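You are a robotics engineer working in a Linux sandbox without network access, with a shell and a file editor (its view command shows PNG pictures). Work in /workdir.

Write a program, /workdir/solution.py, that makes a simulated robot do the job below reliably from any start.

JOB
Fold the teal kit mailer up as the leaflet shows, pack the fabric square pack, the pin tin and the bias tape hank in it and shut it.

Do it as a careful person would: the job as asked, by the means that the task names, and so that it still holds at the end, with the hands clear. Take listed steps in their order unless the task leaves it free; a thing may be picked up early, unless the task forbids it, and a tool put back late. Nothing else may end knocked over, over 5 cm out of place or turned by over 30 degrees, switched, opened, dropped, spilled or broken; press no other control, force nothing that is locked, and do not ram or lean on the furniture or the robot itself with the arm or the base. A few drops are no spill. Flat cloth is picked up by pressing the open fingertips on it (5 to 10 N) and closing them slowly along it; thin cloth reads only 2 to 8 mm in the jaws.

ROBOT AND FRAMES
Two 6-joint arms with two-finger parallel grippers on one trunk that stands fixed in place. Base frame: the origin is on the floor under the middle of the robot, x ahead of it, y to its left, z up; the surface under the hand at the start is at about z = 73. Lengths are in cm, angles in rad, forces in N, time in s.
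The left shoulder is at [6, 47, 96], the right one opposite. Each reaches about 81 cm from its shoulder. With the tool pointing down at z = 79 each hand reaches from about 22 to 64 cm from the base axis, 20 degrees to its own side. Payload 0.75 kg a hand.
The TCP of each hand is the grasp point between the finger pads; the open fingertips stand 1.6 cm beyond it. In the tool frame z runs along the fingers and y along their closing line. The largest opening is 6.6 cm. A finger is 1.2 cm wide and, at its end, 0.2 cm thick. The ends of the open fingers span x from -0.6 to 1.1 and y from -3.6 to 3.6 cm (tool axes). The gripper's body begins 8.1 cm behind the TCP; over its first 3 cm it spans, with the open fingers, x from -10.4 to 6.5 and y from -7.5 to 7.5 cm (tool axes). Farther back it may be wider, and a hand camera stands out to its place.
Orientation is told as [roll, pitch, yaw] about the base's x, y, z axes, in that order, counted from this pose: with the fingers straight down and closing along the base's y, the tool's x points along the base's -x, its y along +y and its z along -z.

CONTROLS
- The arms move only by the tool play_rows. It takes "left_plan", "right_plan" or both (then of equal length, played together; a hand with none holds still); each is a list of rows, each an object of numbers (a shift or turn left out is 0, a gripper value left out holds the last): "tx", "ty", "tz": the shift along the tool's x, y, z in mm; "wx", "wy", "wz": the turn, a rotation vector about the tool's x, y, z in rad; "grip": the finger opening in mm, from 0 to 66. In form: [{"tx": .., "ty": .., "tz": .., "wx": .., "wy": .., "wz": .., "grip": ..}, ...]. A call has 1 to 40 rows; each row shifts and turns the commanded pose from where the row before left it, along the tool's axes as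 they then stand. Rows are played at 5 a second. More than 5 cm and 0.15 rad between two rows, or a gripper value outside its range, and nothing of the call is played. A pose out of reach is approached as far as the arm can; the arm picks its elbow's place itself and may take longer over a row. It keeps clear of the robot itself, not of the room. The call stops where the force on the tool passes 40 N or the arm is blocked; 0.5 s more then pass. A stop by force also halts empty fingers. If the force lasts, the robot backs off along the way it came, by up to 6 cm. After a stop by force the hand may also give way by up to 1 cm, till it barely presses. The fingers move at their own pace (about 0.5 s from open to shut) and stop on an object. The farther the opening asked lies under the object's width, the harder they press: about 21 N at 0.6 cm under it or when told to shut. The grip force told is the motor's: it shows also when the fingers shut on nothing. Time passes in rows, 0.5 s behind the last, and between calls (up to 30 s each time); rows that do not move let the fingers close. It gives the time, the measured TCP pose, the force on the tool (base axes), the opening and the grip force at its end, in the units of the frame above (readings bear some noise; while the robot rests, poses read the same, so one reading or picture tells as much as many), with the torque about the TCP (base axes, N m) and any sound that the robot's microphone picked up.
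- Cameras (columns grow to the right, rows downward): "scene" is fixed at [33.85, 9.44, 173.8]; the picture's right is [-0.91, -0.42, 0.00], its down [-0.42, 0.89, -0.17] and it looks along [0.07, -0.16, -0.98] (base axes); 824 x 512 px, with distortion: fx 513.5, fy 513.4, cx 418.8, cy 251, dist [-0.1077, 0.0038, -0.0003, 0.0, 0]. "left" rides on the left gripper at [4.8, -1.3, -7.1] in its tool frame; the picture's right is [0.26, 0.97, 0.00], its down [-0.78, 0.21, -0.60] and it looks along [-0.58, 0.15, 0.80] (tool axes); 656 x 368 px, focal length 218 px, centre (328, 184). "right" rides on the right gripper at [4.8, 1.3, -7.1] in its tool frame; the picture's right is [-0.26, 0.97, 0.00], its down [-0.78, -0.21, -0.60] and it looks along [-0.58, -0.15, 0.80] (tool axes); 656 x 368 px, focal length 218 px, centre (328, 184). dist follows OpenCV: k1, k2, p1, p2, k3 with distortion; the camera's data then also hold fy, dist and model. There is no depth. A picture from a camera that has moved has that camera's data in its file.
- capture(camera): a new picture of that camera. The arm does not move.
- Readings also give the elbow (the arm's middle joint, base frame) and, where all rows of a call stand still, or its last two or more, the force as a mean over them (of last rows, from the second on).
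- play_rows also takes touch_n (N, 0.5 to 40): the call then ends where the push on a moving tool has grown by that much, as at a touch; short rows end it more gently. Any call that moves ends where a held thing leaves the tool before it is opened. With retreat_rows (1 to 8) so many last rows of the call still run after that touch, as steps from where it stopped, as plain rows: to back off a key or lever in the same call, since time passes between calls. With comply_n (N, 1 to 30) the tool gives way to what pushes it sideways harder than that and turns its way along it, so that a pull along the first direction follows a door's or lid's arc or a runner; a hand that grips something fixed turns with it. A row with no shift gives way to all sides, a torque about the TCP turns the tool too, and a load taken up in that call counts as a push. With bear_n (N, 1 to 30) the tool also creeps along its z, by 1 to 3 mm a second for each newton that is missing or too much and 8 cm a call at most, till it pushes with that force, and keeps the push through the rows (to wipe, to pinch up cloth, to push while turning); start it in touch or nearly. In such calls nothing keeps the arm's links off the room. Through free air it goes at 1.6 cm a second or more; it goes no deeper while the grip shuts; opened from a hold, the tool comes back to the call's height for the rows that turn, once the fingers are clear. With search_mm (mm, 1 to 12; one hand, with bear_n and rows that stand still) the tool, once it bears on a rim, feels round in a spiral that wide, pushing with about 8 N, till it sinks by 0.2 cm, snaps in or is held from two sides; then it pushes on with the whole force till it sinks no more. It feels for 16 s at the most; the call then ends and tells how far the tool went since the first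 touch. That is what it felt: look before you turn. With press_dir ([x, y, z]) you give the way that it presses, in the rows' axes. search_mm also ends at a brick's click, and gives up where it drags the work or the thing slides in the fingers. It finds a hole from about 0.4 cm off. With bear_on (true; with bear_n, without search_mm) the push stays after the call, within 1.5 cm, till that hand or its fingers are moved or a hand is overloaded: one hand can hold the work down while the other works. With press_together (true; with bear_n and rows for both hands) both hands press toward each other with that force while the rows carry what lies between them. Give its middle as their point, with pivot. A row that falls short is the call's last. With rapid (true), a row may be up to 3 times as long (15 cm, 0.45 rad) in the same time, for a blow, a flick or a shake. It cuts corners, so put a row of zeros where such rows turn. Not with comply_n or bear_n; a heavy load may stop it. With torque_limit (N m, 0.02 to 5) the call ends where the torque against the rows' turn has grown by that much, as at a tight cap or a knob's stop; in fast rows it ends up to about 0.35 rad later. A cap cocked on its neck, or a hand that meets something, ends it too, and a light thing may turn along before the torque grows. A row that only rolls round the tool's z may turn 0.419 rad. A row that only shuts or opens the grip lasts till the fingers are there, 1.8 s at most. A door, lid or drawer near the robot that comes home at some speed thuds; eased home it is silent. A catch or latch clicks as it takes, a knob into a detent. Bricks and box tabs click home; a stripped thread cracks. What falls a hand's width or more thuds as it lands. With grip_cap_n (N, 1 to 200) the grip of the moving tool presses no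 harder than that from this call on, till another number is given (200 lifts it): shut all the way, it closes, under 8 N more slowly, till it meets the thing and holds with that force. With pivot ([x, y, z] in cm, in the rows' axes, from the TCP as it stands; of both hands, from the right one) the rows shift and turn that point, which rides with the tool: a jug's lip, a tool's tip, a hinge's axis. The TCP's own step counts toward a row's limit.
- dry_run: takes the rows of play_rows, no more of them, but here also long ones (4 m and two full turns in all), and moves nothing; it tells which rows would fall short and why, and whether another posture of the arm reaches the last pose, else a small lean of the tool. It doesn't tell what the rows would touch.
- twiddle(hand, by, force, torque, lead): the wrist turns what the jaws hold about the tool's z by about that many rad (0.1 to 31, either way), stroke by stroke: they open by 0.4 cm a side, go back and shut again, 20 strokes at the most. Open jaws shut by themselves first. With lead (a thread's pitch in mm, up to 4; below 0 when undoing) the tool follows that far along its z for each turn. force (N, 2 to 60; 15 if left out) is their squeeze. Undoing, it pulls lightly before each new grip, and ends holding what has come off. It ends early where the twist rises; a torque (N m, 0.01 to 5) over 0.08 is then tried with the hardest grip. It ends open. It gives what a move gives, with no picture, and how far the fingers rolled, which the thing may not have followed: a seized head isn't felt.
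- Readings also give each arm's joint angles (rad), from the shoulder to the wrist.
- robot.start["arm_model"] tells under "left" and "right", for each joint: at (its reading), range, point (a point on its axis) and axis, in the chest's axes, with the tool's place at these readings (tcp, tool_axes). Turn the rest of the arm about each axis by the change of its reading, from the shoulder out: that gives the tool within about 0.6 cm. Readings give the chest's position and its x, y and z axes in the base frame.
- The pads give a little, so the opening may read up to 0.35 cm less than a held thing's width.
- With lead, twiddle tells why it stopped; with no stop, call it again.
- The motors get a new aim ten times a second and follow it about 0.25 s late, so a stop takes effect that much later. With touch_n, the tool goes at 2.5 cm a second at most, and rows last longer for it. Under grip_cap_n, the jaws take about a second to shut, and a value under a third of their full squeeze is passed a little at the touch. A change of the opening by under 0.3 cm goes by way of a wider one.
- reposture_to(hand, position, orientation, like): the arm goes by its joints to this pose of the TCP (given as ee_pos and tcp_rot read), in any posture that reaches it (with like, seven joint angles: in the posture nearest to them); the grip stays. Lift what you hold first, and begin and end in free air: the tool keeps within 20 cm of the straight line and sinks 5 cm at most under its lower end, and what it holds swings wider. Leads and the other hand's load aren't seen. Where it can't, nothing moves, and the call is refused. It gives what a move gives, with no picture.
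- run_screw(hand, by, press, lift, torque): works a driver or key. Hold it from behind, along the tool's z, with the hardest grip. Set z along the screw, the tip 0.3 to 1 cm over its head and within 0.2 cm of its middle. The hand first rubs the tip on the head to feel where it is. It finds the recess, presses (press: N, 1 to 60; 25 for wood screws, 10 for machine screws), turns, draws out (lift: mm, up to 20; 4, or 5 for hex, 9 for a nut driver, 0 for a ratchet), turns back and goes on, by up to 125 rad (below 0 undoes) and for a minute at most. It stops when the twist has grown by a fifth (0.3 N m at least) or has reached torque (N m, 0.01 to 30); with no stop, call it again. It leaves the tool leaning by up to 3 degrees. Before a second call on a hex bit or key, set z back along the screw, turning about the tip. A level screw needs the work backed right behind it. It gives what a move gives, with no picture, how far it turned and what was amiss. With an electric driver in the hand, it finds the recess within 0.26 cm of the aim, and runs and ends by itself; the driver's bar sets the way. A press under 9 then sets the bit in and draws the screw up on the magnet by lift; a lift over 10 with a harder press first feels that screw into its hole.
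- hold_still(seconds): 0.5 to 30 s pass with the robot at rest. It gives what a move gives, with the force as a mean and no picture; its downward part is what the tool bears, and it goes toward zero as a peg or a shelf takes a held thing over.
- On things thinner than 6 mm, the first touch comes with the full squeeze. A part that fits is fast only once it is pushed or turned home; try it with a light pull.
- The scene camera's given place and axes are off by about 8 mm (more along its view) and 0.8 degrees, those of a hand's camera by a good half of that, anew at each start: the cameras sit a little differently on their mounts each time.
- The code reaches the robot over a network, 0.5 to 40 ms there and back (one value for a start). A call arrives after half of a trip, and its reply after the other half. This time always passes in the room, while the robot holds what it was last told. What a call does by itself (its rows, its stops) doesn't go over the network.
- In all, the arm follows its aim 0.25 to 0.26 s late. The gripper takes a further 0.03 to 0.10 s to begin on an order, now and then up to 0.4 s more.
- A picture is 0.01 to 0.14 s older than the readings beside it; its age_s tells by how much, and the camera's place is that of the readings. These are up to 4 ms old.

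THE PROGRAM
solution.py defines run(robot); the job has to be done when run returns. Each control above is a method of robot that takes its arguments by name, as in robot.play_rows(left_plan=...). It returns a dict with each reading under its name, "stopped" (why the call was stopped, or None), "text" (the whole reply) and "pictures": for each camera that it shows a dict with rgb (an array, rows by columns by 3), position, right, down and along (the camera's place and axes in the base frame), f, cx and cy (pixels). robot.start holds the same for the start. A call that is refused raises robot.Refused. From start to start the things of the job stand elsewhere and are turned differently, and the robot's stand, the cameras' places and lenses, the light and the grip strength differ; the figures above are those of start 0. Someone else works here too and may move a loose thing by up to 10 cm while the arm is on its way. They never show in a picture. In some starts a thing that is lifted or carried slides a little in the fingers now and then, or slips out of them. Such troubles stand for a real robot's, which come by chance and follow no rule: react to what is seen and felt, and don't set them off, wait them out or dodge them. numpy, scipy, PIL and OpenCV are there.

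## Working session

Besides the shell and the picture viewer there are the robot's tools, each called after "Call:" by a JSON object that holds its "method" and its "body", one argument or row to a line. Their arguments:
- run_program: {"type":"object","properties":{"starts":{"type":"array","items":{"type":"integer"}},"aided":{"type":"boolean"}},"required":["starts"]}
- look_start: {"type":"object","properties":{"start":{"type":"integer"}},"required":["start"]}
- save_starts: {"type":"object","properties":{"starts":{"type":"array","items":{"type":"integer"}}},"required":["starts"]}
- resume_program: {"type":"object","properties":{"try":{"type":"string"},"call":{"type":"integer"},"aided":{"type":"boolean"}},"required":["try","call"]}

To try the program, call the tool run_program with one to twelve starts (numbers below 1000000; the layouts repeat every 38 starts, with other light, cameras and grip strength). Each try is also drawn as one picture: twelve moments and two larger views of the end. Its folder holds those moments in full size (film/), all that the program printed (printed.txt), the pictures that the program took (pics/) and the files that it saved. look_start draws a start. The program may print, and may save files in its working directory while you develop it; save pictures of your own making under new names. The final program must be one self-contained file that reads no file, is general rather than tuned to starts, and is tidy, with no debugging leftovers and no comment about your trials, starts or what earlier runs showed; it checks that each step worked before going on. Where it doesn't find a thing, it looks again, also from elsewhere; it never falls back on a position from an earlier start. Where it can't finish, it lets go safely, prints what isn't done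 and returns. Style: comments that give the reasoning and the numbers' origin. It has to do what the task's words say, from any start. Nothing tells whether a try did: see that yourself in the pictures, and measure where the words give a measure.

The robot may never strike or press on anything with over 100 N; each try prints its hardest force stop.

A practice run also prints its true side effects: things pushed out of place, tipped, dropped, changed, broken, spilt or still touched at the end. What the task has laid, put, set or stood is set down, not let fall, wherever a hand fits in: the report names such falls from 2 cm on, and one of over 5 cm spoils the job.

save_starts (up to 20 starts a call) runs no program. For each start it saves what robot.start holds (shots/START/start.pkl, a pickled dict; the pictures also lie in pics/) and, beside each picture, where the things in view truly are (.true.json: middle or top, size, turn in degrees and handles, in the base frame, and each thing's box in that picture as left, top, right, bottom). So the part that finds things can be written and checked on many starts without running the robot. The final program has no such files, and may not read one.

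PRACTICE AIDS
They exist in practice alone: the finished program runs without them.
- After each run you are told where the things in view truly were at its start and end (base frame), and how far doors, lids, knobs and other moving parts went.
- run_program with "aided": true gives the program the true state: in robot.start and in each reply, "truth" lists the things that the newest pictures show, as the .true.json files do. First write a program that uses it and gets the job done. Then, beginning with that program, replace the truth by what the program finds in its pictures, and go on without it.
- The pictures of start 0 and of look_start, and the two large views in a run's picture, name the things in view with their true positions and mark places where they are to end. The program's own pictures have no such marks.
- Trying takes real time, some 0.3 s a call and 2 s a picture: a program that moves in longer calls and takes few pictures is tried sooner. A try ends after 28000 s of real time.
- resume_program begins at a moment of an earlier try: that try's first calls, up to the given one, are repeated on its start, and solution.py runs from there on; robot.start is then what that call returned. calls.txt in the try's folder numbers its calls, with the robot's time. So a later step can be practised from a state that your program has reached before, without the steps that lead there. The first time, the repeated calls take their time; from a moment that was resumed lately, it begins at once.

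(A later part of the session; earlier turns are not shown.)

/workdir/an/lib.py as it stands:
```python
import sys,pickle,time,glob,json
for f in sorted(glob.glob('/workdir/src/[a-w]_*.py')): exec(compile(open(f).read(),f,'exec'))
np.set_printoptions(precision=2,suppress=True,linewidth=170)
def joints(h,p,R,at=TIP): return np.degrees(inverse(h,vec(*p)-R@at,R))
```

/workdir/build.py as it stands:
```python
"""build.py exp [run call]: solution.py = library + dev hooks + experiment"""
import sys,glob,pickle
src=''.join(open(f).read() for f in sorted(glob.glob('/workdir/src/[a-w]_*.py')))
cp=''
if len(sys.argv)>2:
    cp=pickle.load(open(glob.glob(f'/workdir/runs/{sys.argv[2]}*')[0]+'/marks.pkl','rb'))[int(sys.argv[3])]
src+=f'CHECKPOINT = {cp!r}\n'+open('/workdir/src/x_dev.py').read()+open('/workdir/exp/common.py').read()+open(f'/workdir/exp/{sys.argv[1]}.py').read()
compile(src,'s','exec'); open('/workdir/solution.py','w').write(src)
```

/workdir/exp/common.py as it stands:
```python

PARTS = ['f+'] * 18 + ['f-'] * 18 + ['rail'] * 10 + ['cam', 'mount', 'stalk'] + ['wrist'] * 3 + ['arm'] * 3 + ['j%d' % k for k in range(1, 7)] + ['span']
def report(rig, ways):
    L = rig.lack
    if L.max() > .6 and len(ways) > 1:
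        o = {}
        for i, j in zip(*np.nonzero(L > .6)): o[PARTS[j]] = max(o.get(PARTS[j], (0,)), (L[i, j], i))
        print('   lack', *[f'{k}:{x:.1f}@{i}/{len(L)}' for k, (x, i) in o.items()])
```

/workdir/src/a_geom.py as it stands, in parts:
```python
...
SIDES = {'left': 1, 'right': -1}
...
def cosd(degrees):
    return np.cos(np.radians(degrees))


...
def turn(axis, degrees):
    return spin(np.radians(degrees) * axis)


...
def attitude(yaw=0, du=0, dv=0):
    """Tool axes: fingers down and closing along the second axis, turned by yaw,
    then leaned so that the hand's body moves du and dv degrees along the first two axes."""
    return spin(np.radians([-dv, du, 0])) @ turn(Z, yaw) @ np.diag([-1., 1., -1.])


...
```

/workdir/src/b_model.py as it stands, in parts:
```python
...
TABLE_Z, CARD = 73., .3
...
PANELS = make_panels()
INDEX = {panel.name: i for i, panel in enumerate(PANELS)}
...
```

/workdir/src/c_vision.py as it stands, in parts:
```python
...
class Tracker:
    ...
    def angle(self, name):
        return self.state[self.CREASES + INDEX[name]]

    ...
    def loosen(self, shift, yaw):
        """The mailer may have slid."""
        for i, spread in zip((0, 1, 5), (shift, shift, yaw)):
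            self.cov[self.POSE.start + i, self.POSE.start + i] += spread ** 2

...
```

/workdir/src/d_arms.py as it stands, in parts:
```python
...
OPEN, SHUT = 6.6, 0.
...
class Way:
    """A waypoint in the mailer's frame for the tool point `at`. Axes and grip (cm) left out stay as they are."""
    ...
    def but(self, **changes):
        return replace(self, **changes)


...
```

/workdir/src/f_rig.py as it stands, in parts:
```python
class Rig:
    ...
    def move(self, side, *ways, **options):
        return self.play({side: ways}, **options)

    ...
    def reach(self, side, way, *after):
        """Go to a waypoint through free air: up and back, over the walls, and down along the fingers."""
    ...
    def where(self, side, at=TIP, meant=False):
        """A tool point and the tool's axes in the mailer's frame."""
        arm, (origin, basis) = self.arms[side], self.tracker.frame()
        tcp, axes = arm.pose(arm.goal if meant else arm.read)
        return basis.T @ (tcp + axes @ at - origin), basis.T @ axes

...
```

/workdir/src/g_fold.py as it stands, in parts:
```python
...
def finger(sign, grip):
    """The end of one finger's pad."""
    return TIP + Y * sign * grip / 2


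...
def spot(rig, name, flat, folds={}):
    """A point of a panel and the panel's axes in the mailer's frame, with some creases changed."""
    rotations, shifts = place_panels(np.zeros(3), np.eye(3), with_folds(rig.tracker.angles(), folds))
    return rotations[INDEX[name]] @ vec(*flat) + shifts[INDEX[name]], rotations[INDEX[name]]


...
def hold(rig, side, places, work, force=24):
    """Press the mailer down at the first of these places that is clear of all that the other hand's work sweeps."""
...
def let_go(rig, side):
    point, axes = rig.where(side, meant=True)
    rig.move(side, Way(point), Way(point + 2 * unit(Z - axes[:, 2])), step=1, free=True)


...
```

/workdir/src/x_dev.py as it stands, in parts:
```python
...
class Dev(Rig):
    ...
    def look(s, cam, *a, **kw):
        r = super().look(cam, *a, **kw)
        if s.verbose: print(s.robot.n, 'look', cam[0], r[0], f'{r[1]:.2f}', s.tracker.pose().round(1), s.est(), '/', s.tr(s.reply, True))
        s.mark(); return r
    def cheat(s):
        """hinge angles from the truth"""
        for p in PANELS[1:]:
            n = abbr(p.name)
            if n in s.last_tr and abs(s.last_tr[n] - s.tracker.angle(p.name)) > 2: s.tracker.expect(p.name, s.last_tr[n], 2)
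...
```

Call:
{"method": "resume_program", "body": {
  "try": "043_start12",
  "call": 25,
  "aided": true
}}

```text
start 12: the program ran to its end; ended at 59 s after 1 calls; force stops 0; side effects: none; picture: runs/044_start12/film.png
truly, at the start (base frame, cm): teal kit mailer middle [38.2, -12.3, 73.1], turned -102.0 degrees; fabric square pack middle [55.6, 26.0, 74.2], turned 121.0 degrees; teal kit mailer inside top [38.6, -12.4, 73.3], turned -102.0 degrees; pin tin middle [48.5, 22.8, 74.2], turned 112.0 degrees; bias tape hank middle [42.2, 18.7, 74.2], turned 120.0 degrees; teal kit mailer front wall middle [29.6, -10.5, 73.1], turned to 0.0 degrees (shut 90.0, open 0.0); notions tray middle [49.0, 22.6, 73.6], turned 117.0 degrees; teal kit mailer left front ear middle [32.1, 0.7, 73.1], turned to -0.0 degrees (shut 90.0, open 0.0); teal kit mailer left outer wall middle [40.8, -0.1, 73.1], turned to -0.0 degrees (shut 90.0, open 0.0); teal kit mailer right front ear middle [27.3, -21.7, 73.1], turned to -0.0 degrees (shut 90.0, open 0.0); teal kit mailer left inner wall middle [42.3, 6.6, 73.1], turned to 0.0 degrees (shut 90.0, open 0.0); teal kit mailer back wall middle [46.8, -14.2, 73.1], turned to -0.0 degrees (shut 90.0, open 0.0); teal kit mailer right outer wall middle [35.5, -24.6, 73.1], turned to -0.0 degrees (shut 90.0, open 0.0); teal kit mailer left wall top middle [41.6, 3.3, 73.1], turned to 0.0 degrees (shut 90.0, open 0.0); teal kit mailer left back ear middle [49.1, -2.9, 73.1], turned to 0.0 degrees (shut 90.0, open 0.0); teal kit mailer right wall top middle [34.8, -28.0, 73.1], turned to 0.0 degrees (shut 90.0, open 0.0)
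truly, at the end (base frame, cm): teal kit mailer middle [38.1, -12.4, 73.2], turned -102.0 degrees; fabric square pack middle [55.6, 26.0, 74.2], turned 121.0 degrees; teal kit mailer inside top [38.5, -12.4, 73.3], turned -102.0 degrees; pin tin middle [48.5, 22.8, 74.2], turned 112.0 degrees; bias tape hank middle [42.2, 18.7, 74.2], turned 120.0 degrees; teal kit mailer front wall middle [29.5, -10.5, 73.4], turned to 5.5 degrees (shut 90.0, open 0.0); teal kit mailer right front ear middle [27.3, -21.8, 73.4], turned to 0.0 degrees (shut 90.0, open 0.0); teal kit mailer right outer wall middle [35.5, -24.6, 73.2], turned to 0.0 degrees (shut 90.0, open 0.0); teal kit mailer left front ear middle [32.0, 0.7, 73.4], turned to 0.0 degrees (shut 90.0, open 0.0); teal kit mailer right wall top middle [34.8, -28.0, 73.2], turned to 0.0 degrees (shut 90.0, open 0.0); teal kit mailer left outer wall middle [40.7, -0.1, 73.2], turned to 0.1 degrees (shut 90.0, open 0.0); teal kit mailer right inner wall middle [34.1, -31.4, 73.2], turned to -0.0 degrees (shut 90.0, open 0.0); teal kit mailer back wall middle [46.7, -14.2, 73.2], turned to -0.0 degrees (shut 90.0, open 0.0); teal kit mailer right back ear middle [44.2, -25.4, 73.2], turned to 0.0 degrees (shut 90.0, open 0.0); teal kit mailer left wall top middle [41.4, 3.3, 73.2], turned to -0.0 degrees (shut 90.0, open 0.0); teal kit mailer left back ear middle [49.0, -2.9, 73.2], turned to -0.0 degrees (shut 90.0, open 0.0)
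truly, parts that move: teal kit mailer front wall turns from 90 (shut) to 0 (open) degrees: 0 at the start, 0 to 24.7 on the way, 5.5 at the end; teal kit mailer left front ear turns from 90 (shut) to 0 (open) degrees: -0 at the start, -0 to -0 on the way, 0 at the end; teal kit mailer left outer wall turns from 90 (shut) to 0 (open) degrees: -0 at the start, -0 to 0.1 on the way, 0.1 at the end; teal kit mailer right front ear turns from 90 (shut) to 0 (open) degrees: -0 at the start, -0 to -0 on the way, 0 at the end; teal kit mailer left inner wall turns from 90 (shut) to 0 (open) degrees: 0 at the start, 0 to 0 on the way, 0 at the end; teal kit mailer back wall turns from 90 (shut) to 0 (open) degrees: -0 at the start, -0.1 to -0 on the way, -0 at the end; teal kit mailer right outer wall turns from 90 (shut) to 0 (open) degrees: -0 at the start, -0 to -0 on the way, 0 at the end; teal kit mailer left wall top turns from 90 (shut) to 0 (open) degrees: 0 at the start, 0 to 0 on the way, -0 at the end
   lack rail:1.4@6/7
46 r -11.2,-4.2,3.5 e -0.0,0.0,0.0 F 3,11,-3 g4.09 right hand out of reach, approached as far as the arm can: row 9 (row 9: the arm would meet the robot's body; short by 0.6 cm and 0.087 rad) |38.1 -12.4 0.1 y-12 t0| F=6 
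UNFINISHED short
```

```bash
cd /workdir; cat > exp/e15.py <<'E'
def experiment(rig):
    h = 'right'; R = attitude(90); axis = PANELS[INDEX['front']].axis
    for k in range(3):
        a = rig.tracker.angle('front'); w = 6.2 * cosd(a) + .4
        way = Way((-5.3, -3, CARD), R, min(OPEN, w + 1), finger(-1, min(OPEN, w + 1)))
        rig.reach(h, way.but(point=way.point + 6 * Z), way.but(point=way.point + .6 * Z))
        rig.move(h, way, way.but(push=-10 * Z), step=.4)
        way = way.but(point=(-5.45, -3, CARD), push=-10 * Z)
        ok = True
        for g in np.arange(w - .9, -.9, -.9):
            g = max(g, 0); rig.move(h, *[way.but(grip=g, at=finger(-1, max(g, .3)))] * 3, grip_cap_n=200)
            if rig.reply[h + '_grip_width'] > g + .7: ok = False; break
        w = rig.reply[h + '_grip_width']; way = way.but(at=finger(-1, w))
        for x in (15, 30, 42, 47 if ok else 52): rig.move(h, way.but(axes=turn(axis, x) @ R), step=.5)
        rig.move(h, way.but(axes=turn(axis, -10 if ok else 10) @ R, push=-3 * Z))
        rig.move(h, *[Way(rig.where(h)[0], grip=w + 2.5)] * 2)
        p, A = rig.where(h); rig.move(h, Way(p - 7 * A[:, 2]), free=True); rig.cheat(); rig.tracker.loosen(1, 4); rig.look('scene')
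        if ok: break
E
python build.py e15 043 45
```

```text
(no output)
```

Call:
{"method": "resume_program", "body": {
  "try": "043_start12",
  "call": 45,
  "aided": true
}}

```text
start 12: the program ran to its end; ended at 100 s after 11 calls; force stops 1, the hardest at 40 N; side effects: kit box is still touched; picture: runs/045_start12/film.png
truly, at the start (base frame, cm): teal kit mailer middle [38.2, -12.3, 73.1], turned -102.0 degrees; fabric square pack middle [55.6, 26.0, 74.2], turned 121.0 degrees; teal kit mailer inside top [38.6, -12.4, 73.3], turned -102.0 degrees; pin tin middle [48.5, 22.8, 74.2], turned 112.0 degrees; bias tape hank middle [42.2, 18.7, 74.2], turned 120.0 degrees; teal kit mailer front wall middle [29.6, -10.5, 73.1], turned to 0.0 degrees (shut 90.0, open 0.0); notions tray middle [49.0, 22.6, 73.6], turned 117.0 degrees; teal kit mailer left front ear middle [32.1, 0.7, 73.1], turned to -0.0 degrees (shut 90.0, open 0.0); teal kit mailer left outer wall middle [40.8, -0.1, 73.1], turned to -0.0 degrees (shut 90.0, open 0.0); teal kit mailer right front ear middle [27.3, -21.7, 73.1], turned to -0.0 degrees (shut 90.0, open 0.0); teal kit mailer left inner wall middle [42.3, 6.6, 73.1], turned to 0.0 degrees (shut 90.0, open 0.0); teal kit mailer back wall middle [46.8, -14.2, 73.1], turned to -0.0 degrees (shut 90.0, open 0.0); teal kit mailer right outer wall middle [35.5, -24.6, 73.1], turned to -0.0 degrees (shut 90.0, open 0.0); teal kit mailer left wall top middle [41.6, 3.3, 73.1], turned to 0.0 degrees (shut 90.0, open 0.0); teal kit mailer left back ear middle [49.1, -2.9, 73.1], turned to 0.0 degrees (shut 90.0, open 0.0); teal kit mailer right wall top middle [34.8, -28.0, 73.1], turned to 0.0 degrees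 (shut 90.0, open 0.0)
truly, at the end (base frame, cm): teal kit mailer middle [40.0, -11.6, 73.2], turned -101.0 degrees; fabric square pack middle [55.7, 26.1, 74.2], turned 121.0 degrees; teal kit mailer inside top [40.4, -11.6, 73.3], turned -101.0 degrees; pin tin middle [48.6, 22.9, 74.2], turned 112.0 degrees; bias tape hank middle [42.2, 18.9, 74.2], turned 120.0 degrees; teal kit mailer front wall middle [32.4, -10.0, 75.4], turned to 47.4 degrees (shut 90.0, open 0.0); teal kit mailer right front ear middle [30.2, -21.3, 75.4], turned to 0.0 degrees (shut 90.0, open 0.0); teal kit mailer right outer wall middle [37.5, -23.8, 73.2], turned to 0.3 degrees (shut 90.0, open 0.0); teal kit mailer left front ear middle [34.7, 1.2, 75.4], turned to -0.0 degrees (shut 90.0, open 0.0); teal kit mailer right wall top middle [36.8, -27.2, 73.2], turned to -0.0 degrees (shut 90.0, open 0.0); teal kit mailer back wall middle [48.6, -13.3, 73.2], turned to -0.0 degrees (shut 90.0, open 0.0); teal kit mailer left outer wall middle [42.5, 0.7, 73.2], turned to 0.4 degrees (shut 90.0, open 0.0); teal kit mailer right inner wall middle [36.2, -30.6, 73.2], turned to 0.0 degrees (shut 90.0, open 0.0); teal kit mailer right back ear middle [46.2, -24.5, 73.2], turned to 0.2 degrees (shut 90.0, open 0.0); teal kit mailer left wall top middle [43.2, 4.1, 73.2], turned to 0.0 degrees (shut 90.0, open 0.0); teal kit mailer left back ear middle [50.8, -2.0, 73.2], turned to 0.5 degrees (shut 90.0, open 0.0)
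truly, parts that move: teal kit mailer front wall turns from 90 (shut) to 0 (open) degrees: 0 at the start, 0 to 84.2 on the way, 47.4 at the end; teal kit mailer left front ear turns from 90 (shut) to 0 (open) degrees: -0 at the start, -0 to -0 on the way, -0 at the end; teal kit mailer left outer wall turns from 90 (shut) to 0 (open) degrees: -0 at the start, -0 to 0.7 on the way, 0.4 at the end; teal kit mailer right front ear turns from 90 (shut) to 0 (open) degrees: -0 at the start, -0 to -0 on the way, 0 at the end; teal kit mailer left inner wall turns from 90 (shut) to 0 (open) degrees: 0 at the start, 0 to 0 on the way, 0 at the end; teal kit mailer back wall turns from 90 (shut) to 0 (open) degrees: -0 at the start, -0.1 to -0 on the way, -0 at the end; teal kit mailer right outer wall turns from 90 (shut) to 0 (open) degrees: -0 at the start, -0 to 0.5 on the way, 0.3 at the end; teal kit mailer left wall top turns from 90 (shut) to 0 (open) degrees: 0 at the start, -0.1 to 0 on the way, 0 at the end
46 r -5.2,-3.1,1.0 e 0.1,-0.1,0.1 F 0,1,4 g6.59 |38.4 -12.1 0.1 y-12 t0| F=35 
47 r -5.1,-3.0,0.5 e 0.2,0.0,0.2 F 2,3,19 g6.58 
48 r -5.7,-3.0,0.4 e -0.2,-0.0,0.1 F -7,-11,22 g4.62 |38.1 -12.0 0.1 y-12 t0| F=41 
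49 r -5.8,-3.0,0.4 e -0.3,-0.0,0.1 F -8,-11,22 g3.67 F=50 
50 r -5.8,-2.8,0.4 e -0.4,0.2,0.1 F -5,-5,20 g3.10 F=57 
51 r -5.6,-2.8,0.5 e -0.2,0.2,0.2 F -6,-9,21 g1.84 F=69 
52 r -5.6,-2.8,0.5 e -0.2,0.2,0.2 F -5,-9,19 g0.93 |38.1 -11.8 0.0 y-12 t0| F=78 
53 r -5.8,-2.8,0.5 e -0.4,0.2,0.2 F -6,-10,21 g0.31 F=84 
54 r -5.8,-2.8,0.4 e -0.3,0.2,0.1 F -6,-8,22 g0.31 
55 r -6.5,-2.3,1.3 e -1.1,0.7,1.0 F -14,-14,31 g6.22 |39.9 -11.6 0.1 y-12 t0| F=47 
56 r -6.4,-2.2,1.6 e -0.0,-0.0,0.0 F 5,5,3 g6.36 stopped in row 3 (right hand): the force on the tool passed its limit at 40 N (the readings are from after the stop); the commanded pose is now the me 
UNFINISHED short
```

```bash
cd /workdir; cat > exp/e15.py <<'E'
def experiment(rig):
    h = 'right'; R = attitude(90); axis = PANELS[INDEX['front']].axis
    way = Way((-5.45, -3, CARD), R, 0., finger(-1, .3), -10 * Z)
    for x in (15, 30, 42, 47, 51): rig.move(h, way.but(axes=turn(axis, x) @ R), step=.5)
    rig.move(h, way.but(axes=turn(axis, -10) @ R, push=-3 * Z))
    rig.move(h, *[Way(rig.where(h)[0], grip=3)] * 2)
    p, A = rig.where(h); rig.move(h, Way(p - 7 * A[:, 2]), free=True); rig.cheat(); rig.tracker.loosen(1, 4); rig.look('scene')
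E
python build.py e15 045 54
```

```text
(no output)
```

Call:
{"method": "resume_program", "body": {
  "try": "045_start12",
  "call": 54,
  "aided": true
}}

```text
start 12: the program ran to its end; ended at 107 s after 9 calls; force stops 0; side effects: none; picture: runs/046_start12/film.png
truly, at the start (base frame, cm): teal kit mailer middle [38.2, -12.3, 73.1], turned -102.0 degrees; fabric square pack middle [55.6, 26.0, 74.2], turned 121.0 degrees; teal kit mailer inside top [38.6, -12.4, 73.3], turned -102.0 degrees; pin tin middle [48.5, 22.8, 74.2], turned 112.0 degrees; bias tape hank middle [42.2, 18.7, 74.2], turned 120.0 degrees; teal kit mailer front wall middle [29.6, -10.5, 73.1], turned to 0.0 degrees (shut 90.0, open 0.0); notions tray middle [49.0, 22.6, 73.6], turned 117.0 degrees; teal kit mailer left front ear middle [32.1, 0.7, 73.1], turned to -0.0 degrees (shut 90.0, open 0.0); teal kit mailer left outer wall middle [40.8, -0.1, 73.1], turned to -0.0 degrees (shut 90.0, open 0.0); teal kit mailer right front ear middle [27.3, -21.7, 73.1], turned to -0.0 degrees (shut 90.0, open 0.0); teal kit mailer left inner wall middle [42.3, 6.6, 73.1], turned to 0.0 degrees (shut 90.0, open 0.0); teal kit mailer back wall middle [46.8, -14.2, 73.1], turned to -0.0 degrees (shut 90.0, open 0.0); teal kit mailer right outer wall middle [35.5, -24.6, 73.1], turned to -0.0 degrees (shut 90.0, open 0.0); teal kit mailer left wall top middle [41.6, 3.3, 73.1], turned to 0.0 degrees (shut 90.0, open 0.0); teal kit mailer left back ear middle [49.1, -2.9, 73.1], turned to 0.0 degrees (shut 90.0, open 0.0); teal kit mailer right wall top middle [34.8, -28.0, 73.1], turned to 0.0 degrees (shut 90.0, open 0.0)
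truly, at the end (base frame, cm): teal kit mailer middle [38.2, -11.6, 73.2], turned -103.0 degrees; fabric square pack middle [55.6, 26.0, 74.2], turned 121.0 degrees; teal kit mailer inside top [38.6, -11.7, 73.3], turned -103.0 degrees; pin tin middle [48.5, 22.8, 74.2], turned 112.0 degrees; bias tape hank middle [42.2, 18.7, 74.2], turned 120.0 degrees; teal kit mailer front wall middle [31.6, -10.2, 76.1], turned to 70.3 degrees (shut 90.0, open 0.0); teal kit mailer right outer wall middle [35.4, -23.8, 73.2], turned to 0.1 degrees (shut 90.0, open 0.0); teal kit mailer left front ear middle [34.2, 1.0, 76.0], turned to -0.1 degrees (shut 90.0, open 0.0); teal kit mailer right wall top middle [34.7, -27.2, 73.2], turned to -0.0 degrees (shut 90.0, open 0.0); teal kit mailer back wall middle [46.8, -13.6, 73.1], turned to 0.0 degrees (shut 90.0, open 0.0); teal kit mailer left outer wall middle [40.9, 0.5, 73.2], turned to 0.1 degrees (shut 90.0, open 0.0); teal kit mailer right back ear middle [44.1, -24.8, 73.2], turned to 0.2 degrees (shut 90.0, open 0.0); teal kit mailer right inner wall middle [33.9, -30.6, 73.2], turned to -0.0 degrees (shut 90.0, open 0.0); teal kit mailer left wall top middle [41.7, 4.0, 73.2], turned to -0.1 degrees (shut 90.0, open 0.0); teal kit mailer left back ear middle [49.2, -2.3, 73.2], turned to 0.3 degrees (shut 90.0, open 0.0); teal kit mailer left inner wall middle [42.4, 7.3, 73.2], turned to -0.1 degrees (shut 90.0, open 0.0)
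truly, parts that move: teal kit mailer front wall turns from 90 (shut) to 0 (open) degrees: 0 at the start, 0 to 134 on the way, 70.3 at the end; teal kit mailer left front ear turns from 90 (shut) to 0 (open) degrees: -0 at the start, -0.1 to -0 on the way, -0.1 at the end; teal kit mailer left outer wall turns from 90 (shut) to 0 (open) degrees: -0 at the start, -0 to 0.7 on the way, 0.1 at the end; teal kit mailer right front ear turns from 90 (shut) to 0 (open) degrees: -0 at the start, -0.1 to -0 on the way, -0.1 at the end; teal kit mailer left inner wall turns from 90 (shut) to 0 (open) degrees: 0 at the start, -0.1 to 0 on the way, -0.1 at the end; teal kit mailer back wall turns from 90 (shut) to 0 (open) degrees: -0 at the start, -0 to 0.1 on the way, 0 at the end; teal kit mailer right outer wall turns from 90 (shut) to 0 (open) degrees: -0 at the start, -0 to 0.5 on the way, 0.1 at the end; teal kit mailer left wall top turns from 90 (shut) to 0 (open) degrees: 0 at the start, -0.1 to 0 on the way, -0.1 at the end
55 r -5.7,-2.8,0.5 e -0.3,0.2,0.2 F -5,-7,20 g0.29 |38.0 -11.8 0.0 y-12 t0| F=99 
56 r -5.7,-2.8,0.5 e -0.2,0.2,0.2 F -7,-8,20 g0.27 F=114 
57 r -5.6,-2.7,0.5 e -0.1,0.3,0.2 F -6,-6,20 g0.26 F=125 
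58 r -5.6,-2.8,0.4 e -0.1,0.2,0.1 F -8,-9,21 g0.21 F=130 
59 r -5.6,-2.7,0.4 e -0.1,0.3,0.1 F -12,-11,22 g0.21 F=134 
60 r -5.6,-2.7,0.6 e -0.2,0.3,0.3 F 1,6,3 g0.21 |38.2 -11.7 0.1 y-12 t0| F=80 
61 r -5.8,-2.3,0.9 e -0.1,0.3,0.3 F -0,0,-3 g3.00 F=70 
62 r -7.0,-2.3,7.8 e 0.0,0.1,0.1 F -0,-1,-5 g3.00 
63 look s 278 1.00 [ 38.1 -11.3 -12.4] F=70 / |38.2 -11.6 0.1 y-13 t0| F=70
```

```bash
cd /workdir; cat an/tw.py; cat an/twin.py
```

```text
import sys
exec(open('twin.py').read())
exec(open('../exp/common.py').read()); exec(open(f'../exp/{sys.argv[1]}.py').read())
if len(sys.argv)>4: PAR.update(eval(sys.argv[4]))
t0=time.time(); rig=Twin(eval(sys.argv[2]) if len(sys.argv)>2 else (33,-14,0),eval(sys.argv[3]) if len(sys.argv)>3 else {})
try: experiment(rig)
finally: rig.snap(); rig.save(); print('%.0f s'%(time.time()-t0))
"""rough physics twin: floating compliant hands + creased card. Units: m inside, cm outside."""
from lib import *
import mujoco, itertools
from scipy.spatial import ConvexHull
def boxv(x,y,z): return np.array(list(itertools.product(x,y,z)),float)
def finger(s): return np.array([(x,s*y,z) for z,xs,t in ((1.48,(-.1,.9),.18),(-5,(-2.4,3.),2.8),(-7.3,(-2.2,2.6),2.9)) for x in xs for y in (0,t)])
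def hand_parts(s): return {'rail':boxv((-2.7,3.1),(-7.5,7.5),(-10.5,-7.3)),'cam':boxv((3,6.3),(-s*.2,-s*2.3),(-9.4,-7.1)),'mount':boxv((-11,-6),(-2.6,2.6),(-14,-9.6)),'stalk':boxv((-6,-2),(-1.7,1.7),(-13.7,-11)),'motor':boxv((-3,3),(-3,3),(-23,-10.5))}
def fmt(v): return ' '.join(f'{k:.5f}' for k in np.ravel(v))
PAR=dict(k=3.,mu_pad=1.,mu_table=.5,mu_card=.35,rho=.05)
def solid(p):
    c=p.corners.copy(); kids=[q for q in PANELS if q.parent==p.name]
    for i,v in enumerate(p.corners):
        if p.on_crease(v): c[i]+=p.outward*.05
        for q in kids:
            if abs((v-q.hinge)@q.outward)<.01: c[i]-=q.outward*.05
    return np.vstack([c+Z*.14,c-Z*.14])
def build(pose):
    A_=[];G={}
    def mesh(n,v,extra): A_.append(f'<mesh name="{n}" vertex="{fmt(v/100)}"/>'); G[n]=v; return f'<geom name="{n}" type="mesh" mesh="{n}" {extra}/>'
    def body(p,org):
        n=p.name; o=p.hinge if p.parent else vec(0,0,0); area=ConvexHull(p.corners[:,:2]).volume
        s=f'<body name="{n}" pos="{fmt((o-org)/100)}">' if p.parent else f'<body name="{n}" pos="{fmt(vec(pose[0],pose[1],73)/100)}" euler="0 0 {pose[2]}"><freejoint/>'
        if p.parent:
            on=[c@p.axis for c in p.corners if p.on_crease(c)]; k=PAR['k']*(max(on)-min(on))/100
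            s+=f'<joint name="{n}" axis="{fmt(p.axis)}" range="-30 185" stiffness="{k}" damping="{k*.01}" armature="{2e-5}" solreflimit=".004 1" solimplimit=".99 .999 .001"/>'
        s+=mesh(n,solid(p)-o,f'mass="{area*PAR["rho"]/1000+.001}" friction="{PAR["mu_card"]}"')
        return s+''.join(body(q,o) for q in PANELS if q.parent==n)+'</body>'
    W=body(PANELS[0],vec(0,0,0))
    for h,s in SIDES.items():
        W+=f'<body name="{h}" pos="0 {s} 2" gravcomp="1"><freejoint name="{h}"/><inertial pos="0 0 0" mass="1" diaginertia=".01 .01 .01"/>'
        for n,v in hand_parts(s).items(): W+=mesh(h+':'+n,v,'friction=".5" priority="2"')
        for f in (1,-1): W+=f'<body gravcomp="1"><inertial pos="0 0 0" mass=".1" diaginertia="1e-4 1e-4 1e-4"/><joint name="{h}{f}" type="slide" axis="0 {f} 0" range="0 .034" damping="100"/>'+mesh(f'{h}:finger{f}',finger(f),f'friction="{PAR["mu_pad"]}" priority="2"')+'</body>'
        W+='</body>'
    ex=''.join(f'<exclude body1="{h} outer" body2="{h} inner"/>' for h in SIDES)
    xml=f'''<mujoco><option timestep=".001" cone="elliptic" impratio="10" integrator="implicitfast" noslip_iterations="2"/><default><geom solref=".003 1" solimp=".98 .999 .0005"/></default><asset>{''.join(A_)}</asset><worldbody>
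    <geom name="table" type="plane" size="2 2 .1" pos="0 0 .7301" friction="{PAR['mu_table']}" priority="1"/>{mesh('plate',boxv((0,18),(-60,60),(79,83)),'').replace('type="mesh" mesh="plate"','type="box" size=".09 .6 .02" pos=".09 0 .81"')}{W}</worldbody><contact>{ex}</contact>
    <equality>{''.join(f'<joint joint1="{h}1" joint2="{h}-1" solref=".003 1" solimp=".99 .999 .001"/>' for h in SIDES)}</equality></mujoco>'''
    return mujoco.MjModel.from_xml_string(xml),G
def abbr(n): return ''.join(w[0] for w in n.split()).upper()
class FakeRobot:
    def __init__(s,rig): s.rig=rig
    def hold_still(s,seconds): s.rig.creep(seconds); return s.rig.reply
class Twin(Rig):
    verbose=True
    def __init__(s,pose,angles={}):
        s.m,s.G=build(pose); s.d=mujoco.MjData(s.m); s.tracker=Tracker(); s.blocks=[PLATE]; s.robot=FakeRobot(s); s.shots=[]; s.n=0; s.last={}; s.worst={}; s.latched=set()
        s.J=[s.m.joint(p.name).qposadr[0] for p in PANELS[1:]]; s.reply={'text':'','stopped':None}
        for h,k in SIDES.items():
            q=inverse(h,vec(30,35*k,96),attitude()); s.reply[h+'_joint angles']=np.insert(q*([-1,1,1,-1,1,-1] if k>0 else 1),2,0)
        s.arms={h:Arm(h,s.reply,s.tracker) for h in SIDES}; s.tgt={h:(*a.pose(),OPEN,np.zeros(3)) for h,a in s.arms.items()}
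        for h,a in s.arms.items():
            p,R=a.pose(); s.d.joint(h).qpos[:]=[*p/100,*Rotation.from_matrix(R).as_quat(scalar_first=True)]
            for f in (1,-1): s.d.joint(f'{h}{f}').qpos[0]=.033
        for n,a in angles.items(): s.m.qpos_spring[s.J[INDEX[n]-1]]=s.d.qpos[s.J[INDEX[n]-1]]=np.radians(a)
        s.touch=set(); s.step(s.tgt,.3); s.look('scene')
    def creep(s,sec):
        s.step(s.tgt,.5); q=s.d.qpos[s.J]; el=q-s.m.qpos_spring[s.J]; s.m.qpos_spring[s.J]+=np.where(el>.3,el*.16*(1-np.exp(-sec/6)),0)
    def latch(s,side):
        s.latched.add(side)
        for n in ('outer','top','inner'):
            j=s.m.joint(f'{side} {n}'); j.range[:]=np.radians([89.5,90.5])
    def step(s,new,T):
        n=int(T/.002); old=s.tgt; m,d=s.m,s.d; tw={h:rotvec_of(old[h][1].T@new[h][1]) for h in SIDES}
        for i in range(1,n+1):
            a=i/n
            for h in SIDES:
                b=d.body(h); R=b.xmat.reshape(3,3); j=d.joint(h); p=old[h][0]+a*(new[h][0]-old[h][0]); Rt=old[h][1]@spin(a*tw[h]); E=Rt@R.T
                push=old[h][3]+a*(new[h][3]-old[h][3]); F=1000*(p/100-j.qpos[:3])-70*j.qvel[:3]+push
                b.xfrc_applied[:]=[*F,*(20*vec(E[2,1]-E[1,2],E[0,2]-E[2,0],E[1,0]-E[0,1])-1.2*R@j.qvel[3:]+np.cross(R@TIP/100,push))]
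                for f in (1,-1): k=d.joint(f'{h}{f}'); k.qfrc_applied[0]=np.clip(7000*(new[h][2]/200-k.qpos[0]-.003*(new[h][2]<.01)),-21,21)*(.35 if abs(k.qvel[0])>.07 else 1)
            mujoco.mj_step(m,d,2)
            if i%5==0:
                q=d.qpos[s.J]; sp=m.qpos_spring[s.J]; m.qpos_spring[s.J]=np.minimum(np.maximum(sp,.6*q-.15),q+.6)
        for c in d.contact:
            n1,n2=sorted((m.geom(c.geom1).name,m.geom(c.geom2).name),key=lambda x:':' not in x)
            if ':' in n1 and not(n1[:5]==n2[:5] and ':' in n2): s.touch.add(f"{n1[0]}.{n1.split(':')[1].replace('finger','f').rstrip('-1')}>{abbr(n2) if n2 in INDEX else n2}")
            elif 'plate' in (n1,n2): s.touch.add('CARD>plate')
        s.tgt=new
    def play(s,paths,step=3.,free=False,frame=None,**o):
        frame=frame or s.tracker.frame(); st={h:s.arms[h].expand(w,frame,step) for h,w in paths.items()}; s.touch=set(); W={}
        for k in range(max(map(len,st.values()))):
            new=dict(s.tgt)
            for h,t in st.items():
                new[h]=t[min(k,len(t)-1)]; a=s.arms[h]; a.row(*new[h]); q=a.goal; p,R=new[h][:2]
                pts=np.vstack([*hand_parts(SIDES[h]).values(),[TIP]])@R.T+p; pl=np.hypot(np.maximum(pts[:,0]-18,0),np.maximum(pts[:,2]-83,0)).min()
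                w=W.setdefault(h,[9,99,99]); mg=np.minimum(q-JOINT_LOW,JOINT_HIGH-q)
                if mg.min()<w[0]: w[0]=mg.min(); s.worst[h]=mg.argmin()
                w[1]=min(w[1],np.degrees(q[4])); w[2]=min(w[2],pl)
            s.step(new,.15)
        s.step(s.tgt,.15); s.n+=1; note=''
        for h,a in s.arms.items():
            b=s.d.body(h); a.read=inverse(h,b.xpos*100,b.xmat.reshape(3,3),a.goal); s.reply[h+'_grip_width']=s.d.joint(h+'1').qpos[0]*200; s.reply[h+'_ft_force']=-b.xfrc_applied[:3]
        for h,w in W.items():
            if w[0]<.03: note+=f' {h[0]}:LIMIT j{s.worst[h]} {np.degrees(w[0]):.0f}'
            if w[1]<12: note+=f' {h[0]}:PITCH {w[1]:.0f}'
            if w[2]<2.5: note+=f' {h[0]}:PLATE {w[2]:.1f}'
        if s.verbose or note:
            f=lambda v,n=1:','.join(f'{k:.{n}f}' for k in v)
            print(s.n,*[f"{h[0]} {f(s.where(h,w[-1].at)[0])} F {f(s.tracker.frame()[1].T@s.reply[h+'_ft_force'],0)}" for h,w in paths.items()],s.tr(),*sorted(s.touch),note)
        return True
    def plan(s,*a,**k):
        w=super().plan(*a,**k); report(s,w); return w
    def truth(s):
        b=s.d.body('base'); return np.r_[b.xpos*100,Rotation.from_matrix(b.xmat.reshape(3,3)).as_euler('xyz',degrees=True)],np.degrees(s.d.qpos[s.J])
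    def tr(s):
        b,a=s.truth(); o=''
        for p,x in zip(PANELS[1:],a):
            if abs(x-s.last.get(p.name,0))>2.5: o+=f'{abbr(p.name)}={x:.0f} '; s.last[p.name]=x
        if np.abs((b-s.last.get(0,0))*[1,1,1,.15,.15,.15]).max()>.2: o+=f'|{b[0]:.1f} {b[1]:.1f} {b[2]-73:.1f} y{b[5]:.0f} t{np.hypot(b[3],b[4]):.0f}| '; s.last[0]=b
        return o
    def look(s,cam=None,*a,**k):
        b,a=s.truth(); b[2:5]=73,0,0; s.tracker.state[Tracker.POSE]=b; s.tracker.state[Tracker.CREASES+1:]=a; return 100,1.
    def mark(s,name=''):
        if name: print('==',name)
    def cheat(s): s.look()
    def snap(s,views=((-35,25),(-100,15)),sc=9):
        ims=[]; c=s.truth()[0][:3]+vec(0,0,7)
        for az,el in views:
            e=vec(cosd(az)*cosd(el),sind(az)*cosd(el),sind(el)); r=unit(np.cross(Z,e)); up=np.cross(e,r); H,Wd=300,400; im=np.full((H,Wd,3),235,np.uint8); zb=np.full((H,Wd),-1e9); yy,xx=np.indices((H,Wd))
            for n,v in s.G.items():
                if n=='plate': continue
                b=s.d.body(s.m.geom(n).bodyid[0]); P=v@b.xmat.reshape(3,3).T+b.xpos*100-c; Q=np.stack([Wd/2+P@r*sc,H/2-P@up*sc,P@e*sc],1); hull=ConvexHull(Q)
                col=vec(170,170,40) if n in INDEX else vec(90,90,200) if n[0]=='r' else vec(200,120,90)
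                for t,eq in zip(hull.simplices,hull.equations):
                    if eq[2]<.01: continue
                    mk=np.zeros((H,Wd),np.uint8); cv2.fillConvexPoly(mk,Q[t,:2].round().astype(np.int32),1); i=np.nonzero(mk); z=np.clip(-(eq[0]*xx[i]+eq[1]*yy[i]+eq[3])/eq[2],Q[t,2].min(),Q[t,2].max()); ok=z>zb[i]; i=(i[0][ok],i[1][ok]); zb[i]=z[ok]; im[i]=col*(.6+.4*(eq[:3]@vec(.45,-.7,.55)))
            cv2.putText(im,str(s.n),(3,14),0,.5,(0,0,0)); ims.append(im)
        s.shots+=ims
    def save(s,cols=4):
        L=s.shots+[s.shots[0]*0]*(-len(s.shots)%cols); cv2.imwrite('/workdir/tmp/a.png',np.vstack([np.hstack(L[i:i+cols]) for i in range(0,len(L),cols)]))
CHECKPOINT=True
def truth_angle(rig,name): return rig.truth()[1][INDEX[name]-1]
```

```bash
cd /workdir; sed -i 's/\.6\*q-\.15)/.6*q-.173)/; s/PAR=dict(k=3.,mu_pad=1./PAR=dict(k=2.3,mu_pad=.6/' an/twin.py
cat > exp/e16.py <<'E'
def straddle(rig, h, name, point, yaw, sign, width, lean, cap=8, press=12):
    axis = PANELS[INDEX[name]].axis; R = attitude(yaw); a0 = -2.8
    w = min(OPEN, width + .6)
    way = Way((*point, CARD), turn(axis, a0) @ R, w, finger(sign, w))
    rig.reach(h, way.but(point=way.point + 2 * Z), way.but(point=way.point + .6 * Z))
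    rig.move(h, way, way.but(push=-press * Z), step=.4)
    way = way.but(push=-press * Z, grip=width - .3, at=finger(sign, width))
    rig.move(h, *[way] * 4)
    rig.move(h, *[way.but(axes=turn(axis, a) @ R) for a in np.linspace(a0, lean, 1 + int((lean - a0) / 6))[1:]])
    rig.move(h, way.but(axes=turn(axis, lean / 2) @ R))
    rig.move(h, *[way.but(axes=turn(axis, lean / 2) @ R, grip=OPEN, at=finger(sign, OPEN), push=(0, 0, 0), point=way.point + .3 * Z)] * 2)
    let_go(rig, h); rig.cheat()
def roll_ways(rig, side):
    s = SIDES[side]; ways = []; inner = side + ' inner'; touch = (inner, side + ' top', side + ' outer')
    for z, w in ((1.2, 24.5), (.6, 23), (.6, 21.4)): ways.append(Way((0, s * w, z), attitude(0, 0, 42 * s), 0., finger(-s, 0) - s * Y * .1, touching=touch))
    for a, g, d, lean, grip in ((15, 35, 3.9, 42, 0), (35, 50, 3.8, 45, 1.5), (52, 68, 3.7, 48, 4), (62, 90, 3.7, 45, 5.5), (76, 112, 3.7, 22, 5), (86, 138, 3.5, 0, 3.6), (90, 162, 3.2, 0, 2.2), (90, 180, 3.2, 0, 1.05)):
        folds = {side + ' outer': a, side + ' top': g / 2, inner: g / 2}
        ways.append(Way(spot(rig, inner, (0, s * (16.4 + d), 0), folds)[0], attitude(0, 0, lean * s), grip, finger(-s, grip), folds=folds, touching=touch))
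    return ways
def experiment(rig):
    h = 'right'
    straddle(rig, h, 'right inner', (0, -16.2), 0, 1, 6.17, 42)
    rig.tracker.loosen(.5, 2); rig.look('scene')
    ways = roll_ways(rig, h)
    hold(rig, 'left', [(0, 6)], ways)
    rig.reach(h, ways[0]); rig.move(h, *ways[1:3], step=.7)
    for w in ways[3:]: rig.move(h, w, step=.7)
    w = ways[-1]
    rig.move(h, *[w.but(grip=0)] * 3); rig.look(h)
    rig.move(h, *[Way(rig.where(h, meant=True)[0], grip=3)] * 3)
    rig.move(h, *[Way(rig.where(h, meant=True)[0] + 7 * Z, grip=5)] * 3); rig.look(h)
E
cd an; for m in .4 .9; do (python tw.py e16 "(38,-12,-12)" "{'front':70}" "dict(mu_pad=$m)" > ../tmp/o$m.txt 2>&1 &) ; done; sleep 45; cat ../tmp/o.4.txt ../tmp/o.9.txt
```

```text
1 s
Traceback (most recent call last):
  File "/workdir/an/tw.py", line 6, in <module>
    try: experiment(rig)
         ~~~~~~~~~~^^^^^
  File "<string>", line 22, in experiment
  File "<string>", line 4, in straddle
TypeError: finger() takes 1 positional argument but 2 were given
1 s
Traceback (most recent call last):
  File "/workdir/an/tw.py", line 6, in <module>
    try: experiment(rig)
         ~~~~~~~~~~^^^^^
  File "<string>", line 22, in experiment
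  File "<string>", line 4, in straddle
TypeError: finger() takes 1 positional argument but 2 were given
```

```bash
cd /workdir; sed -i 's/def finger(s)/def finger_hull(s)/; s/,finger(f),/,finger_hull(f),/' an/twin.py; nproc
cd an; for m in .4 .9; do python tw.py e16 "(38,-12,-12)" "{'front':70}" "dict(mu_pad=$m)" > ../tmp/o$m.txt 2>&1 & done; wait; cat ../tmp/o.4.txt ../tmp/o.9.txt
```

```text
2
1 r 0.0,-16.2,0.9 F -0,0,-0 F=70 |38.0 -12.0 -0.0 y-12 t0|  
2 r 0.0,-16.2,0.3 F -0,0,12  r.f>RT r.f>table 
3 r -0.0,-16.5,0.3 F -0,-2,12  r.f>RI r.f>table 
4 r -0.0,-16.4,0.2 F -0,-2,11  r.f>RI r.f>RT 
5 r -0.0,-16.4,0.3 F -0,-2,11  r.f>RI r.f>RT 
6 r -0.0,-16.2,0.6 F 0,0,0 |38.1 -11.8 -0.0 y-12 t0|  r.f>RI r.f>RT 
7 r -0.0,-18.9,3.7 F 0,0,0  
hold [0. 6.] 0.0 [-0.  -0.7 -0.7] [-0.5 -0.6  0.6]
8 l 0.0,6.0,1.7 F -0,-0,-0  
9 l -0.0,6.0,0.6 F -0,-0,23  l.f>B 
10 r 0.0,-24.5,1.3 F -0,0,-0  l.f>B 
11 r -0.0,-21.4,0.6 F 0,0,-0  l.f>B 
12 r 0.0,-18.7,5.1 F -0,0,0  l.f>B 
13 r -0.0,-15.4,8.2 F 0,0,0  l.f>B 
14 r 0.0,-11.6,9.2 F 0,0,-0  l.f>B 
15 r 0.0,-8.9,8.4 F 0,0,-0  l.f>B 
16 r -0.0,-6.7,6.5 F 0,0,-0  l.f>B 
17 r -0.0,-6.4,4.5 F -0,0,-0  l.f>B 
18 r -0.0,-7.4,3.6 F 0,-0,-0  l.f>B 
19 r 0.0,-8.4,3.3 F 0,-0,-0  l.f>B 
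20 r 0.0,-8.4,3.3 F 0,-0,-0  l.f>B 
21 r -0.0,-8.9,3.3 F 0,-0,-0  l.f>B 
22 r -0.0,-8.9,10.3 F 0,-0,0  l.f>B 
16 s
1 r 0.0,-16.2,0.9 F -0,0,-0 F=70 |38.0 -12.0 -0.0 y-12 t0|  
2 r 0.0,-16.2,0.3 F -0,0,12  r.f>RT r.f>table 
3 r -0.0,-16.5,0.3 F -0,-3,12  r.f>RI r.f>RT r.f>table 
4 r -0.0,-16.4,0.4 F -0,-2,13 RT=7 RI=37  r.f>RI r.f>RT 
5 r -0.0,-16.5,0.3 F -0,-3,12 RT=-0 RI=24  r.f>RI r.f>RT 
6 r -0.0,-16.2,0.6 F 0,0,0 RI=12  r.f>RT 
7 r -0.0,-18.9,3.7 F 0,0,0  
hold [0. 6.] 0.0 [-0.  -0.7 -0.7] [-0.5 -0.6  0.6]
8 l 0.0,6.0,1.7 F -0,-0,-0  
9 l -0.0,6.0,0.6 F -0,-0,23  l.f>B 
10 r 0.0,-24.5,1.3 F -0,0,-0  l.f>B 
11 r 0.0,-22.1,0.7 F 0,-7,1  l.f>B r.f>RI 
12 r 0.0,-18.8,5.0 F 0,-1,-1 RT=29 RI=32  l.f>B r.f>RI 
13 r -0.0,-15.5,8.2 F 0,0,0 RT=13 RI=9  l.f>B r.f>RI 
14 r -0.0,-11.6,9.2 F 0,0,-0 RT=18 RI=13  l.f>B 
15 r 0.0,-8.9,8.4 F -0,0,-0  l.f>B 
16 r -0.0,-6.7,6.5 F 0,0,-0  l.f>B 
17 r 0.0,-6.4,4.5 F 0,0,-0  l.f>B 
18 r -0.0,-7.4,3.6 F 0,-0,-0  l.f>B 
19 r -0.0,-8.4,3.3 F -0,-0,-0  l.f>B 
20 r -0.0,-8.4,3.3 F -0,-0,-0  l.f>B 
21 r -0.0,-8.9,3.3 F 0,-0,-0  l.f>B 
22 r -0.0,-8.9,10.3 F 0,0,0  l.f>B 
17 s
```

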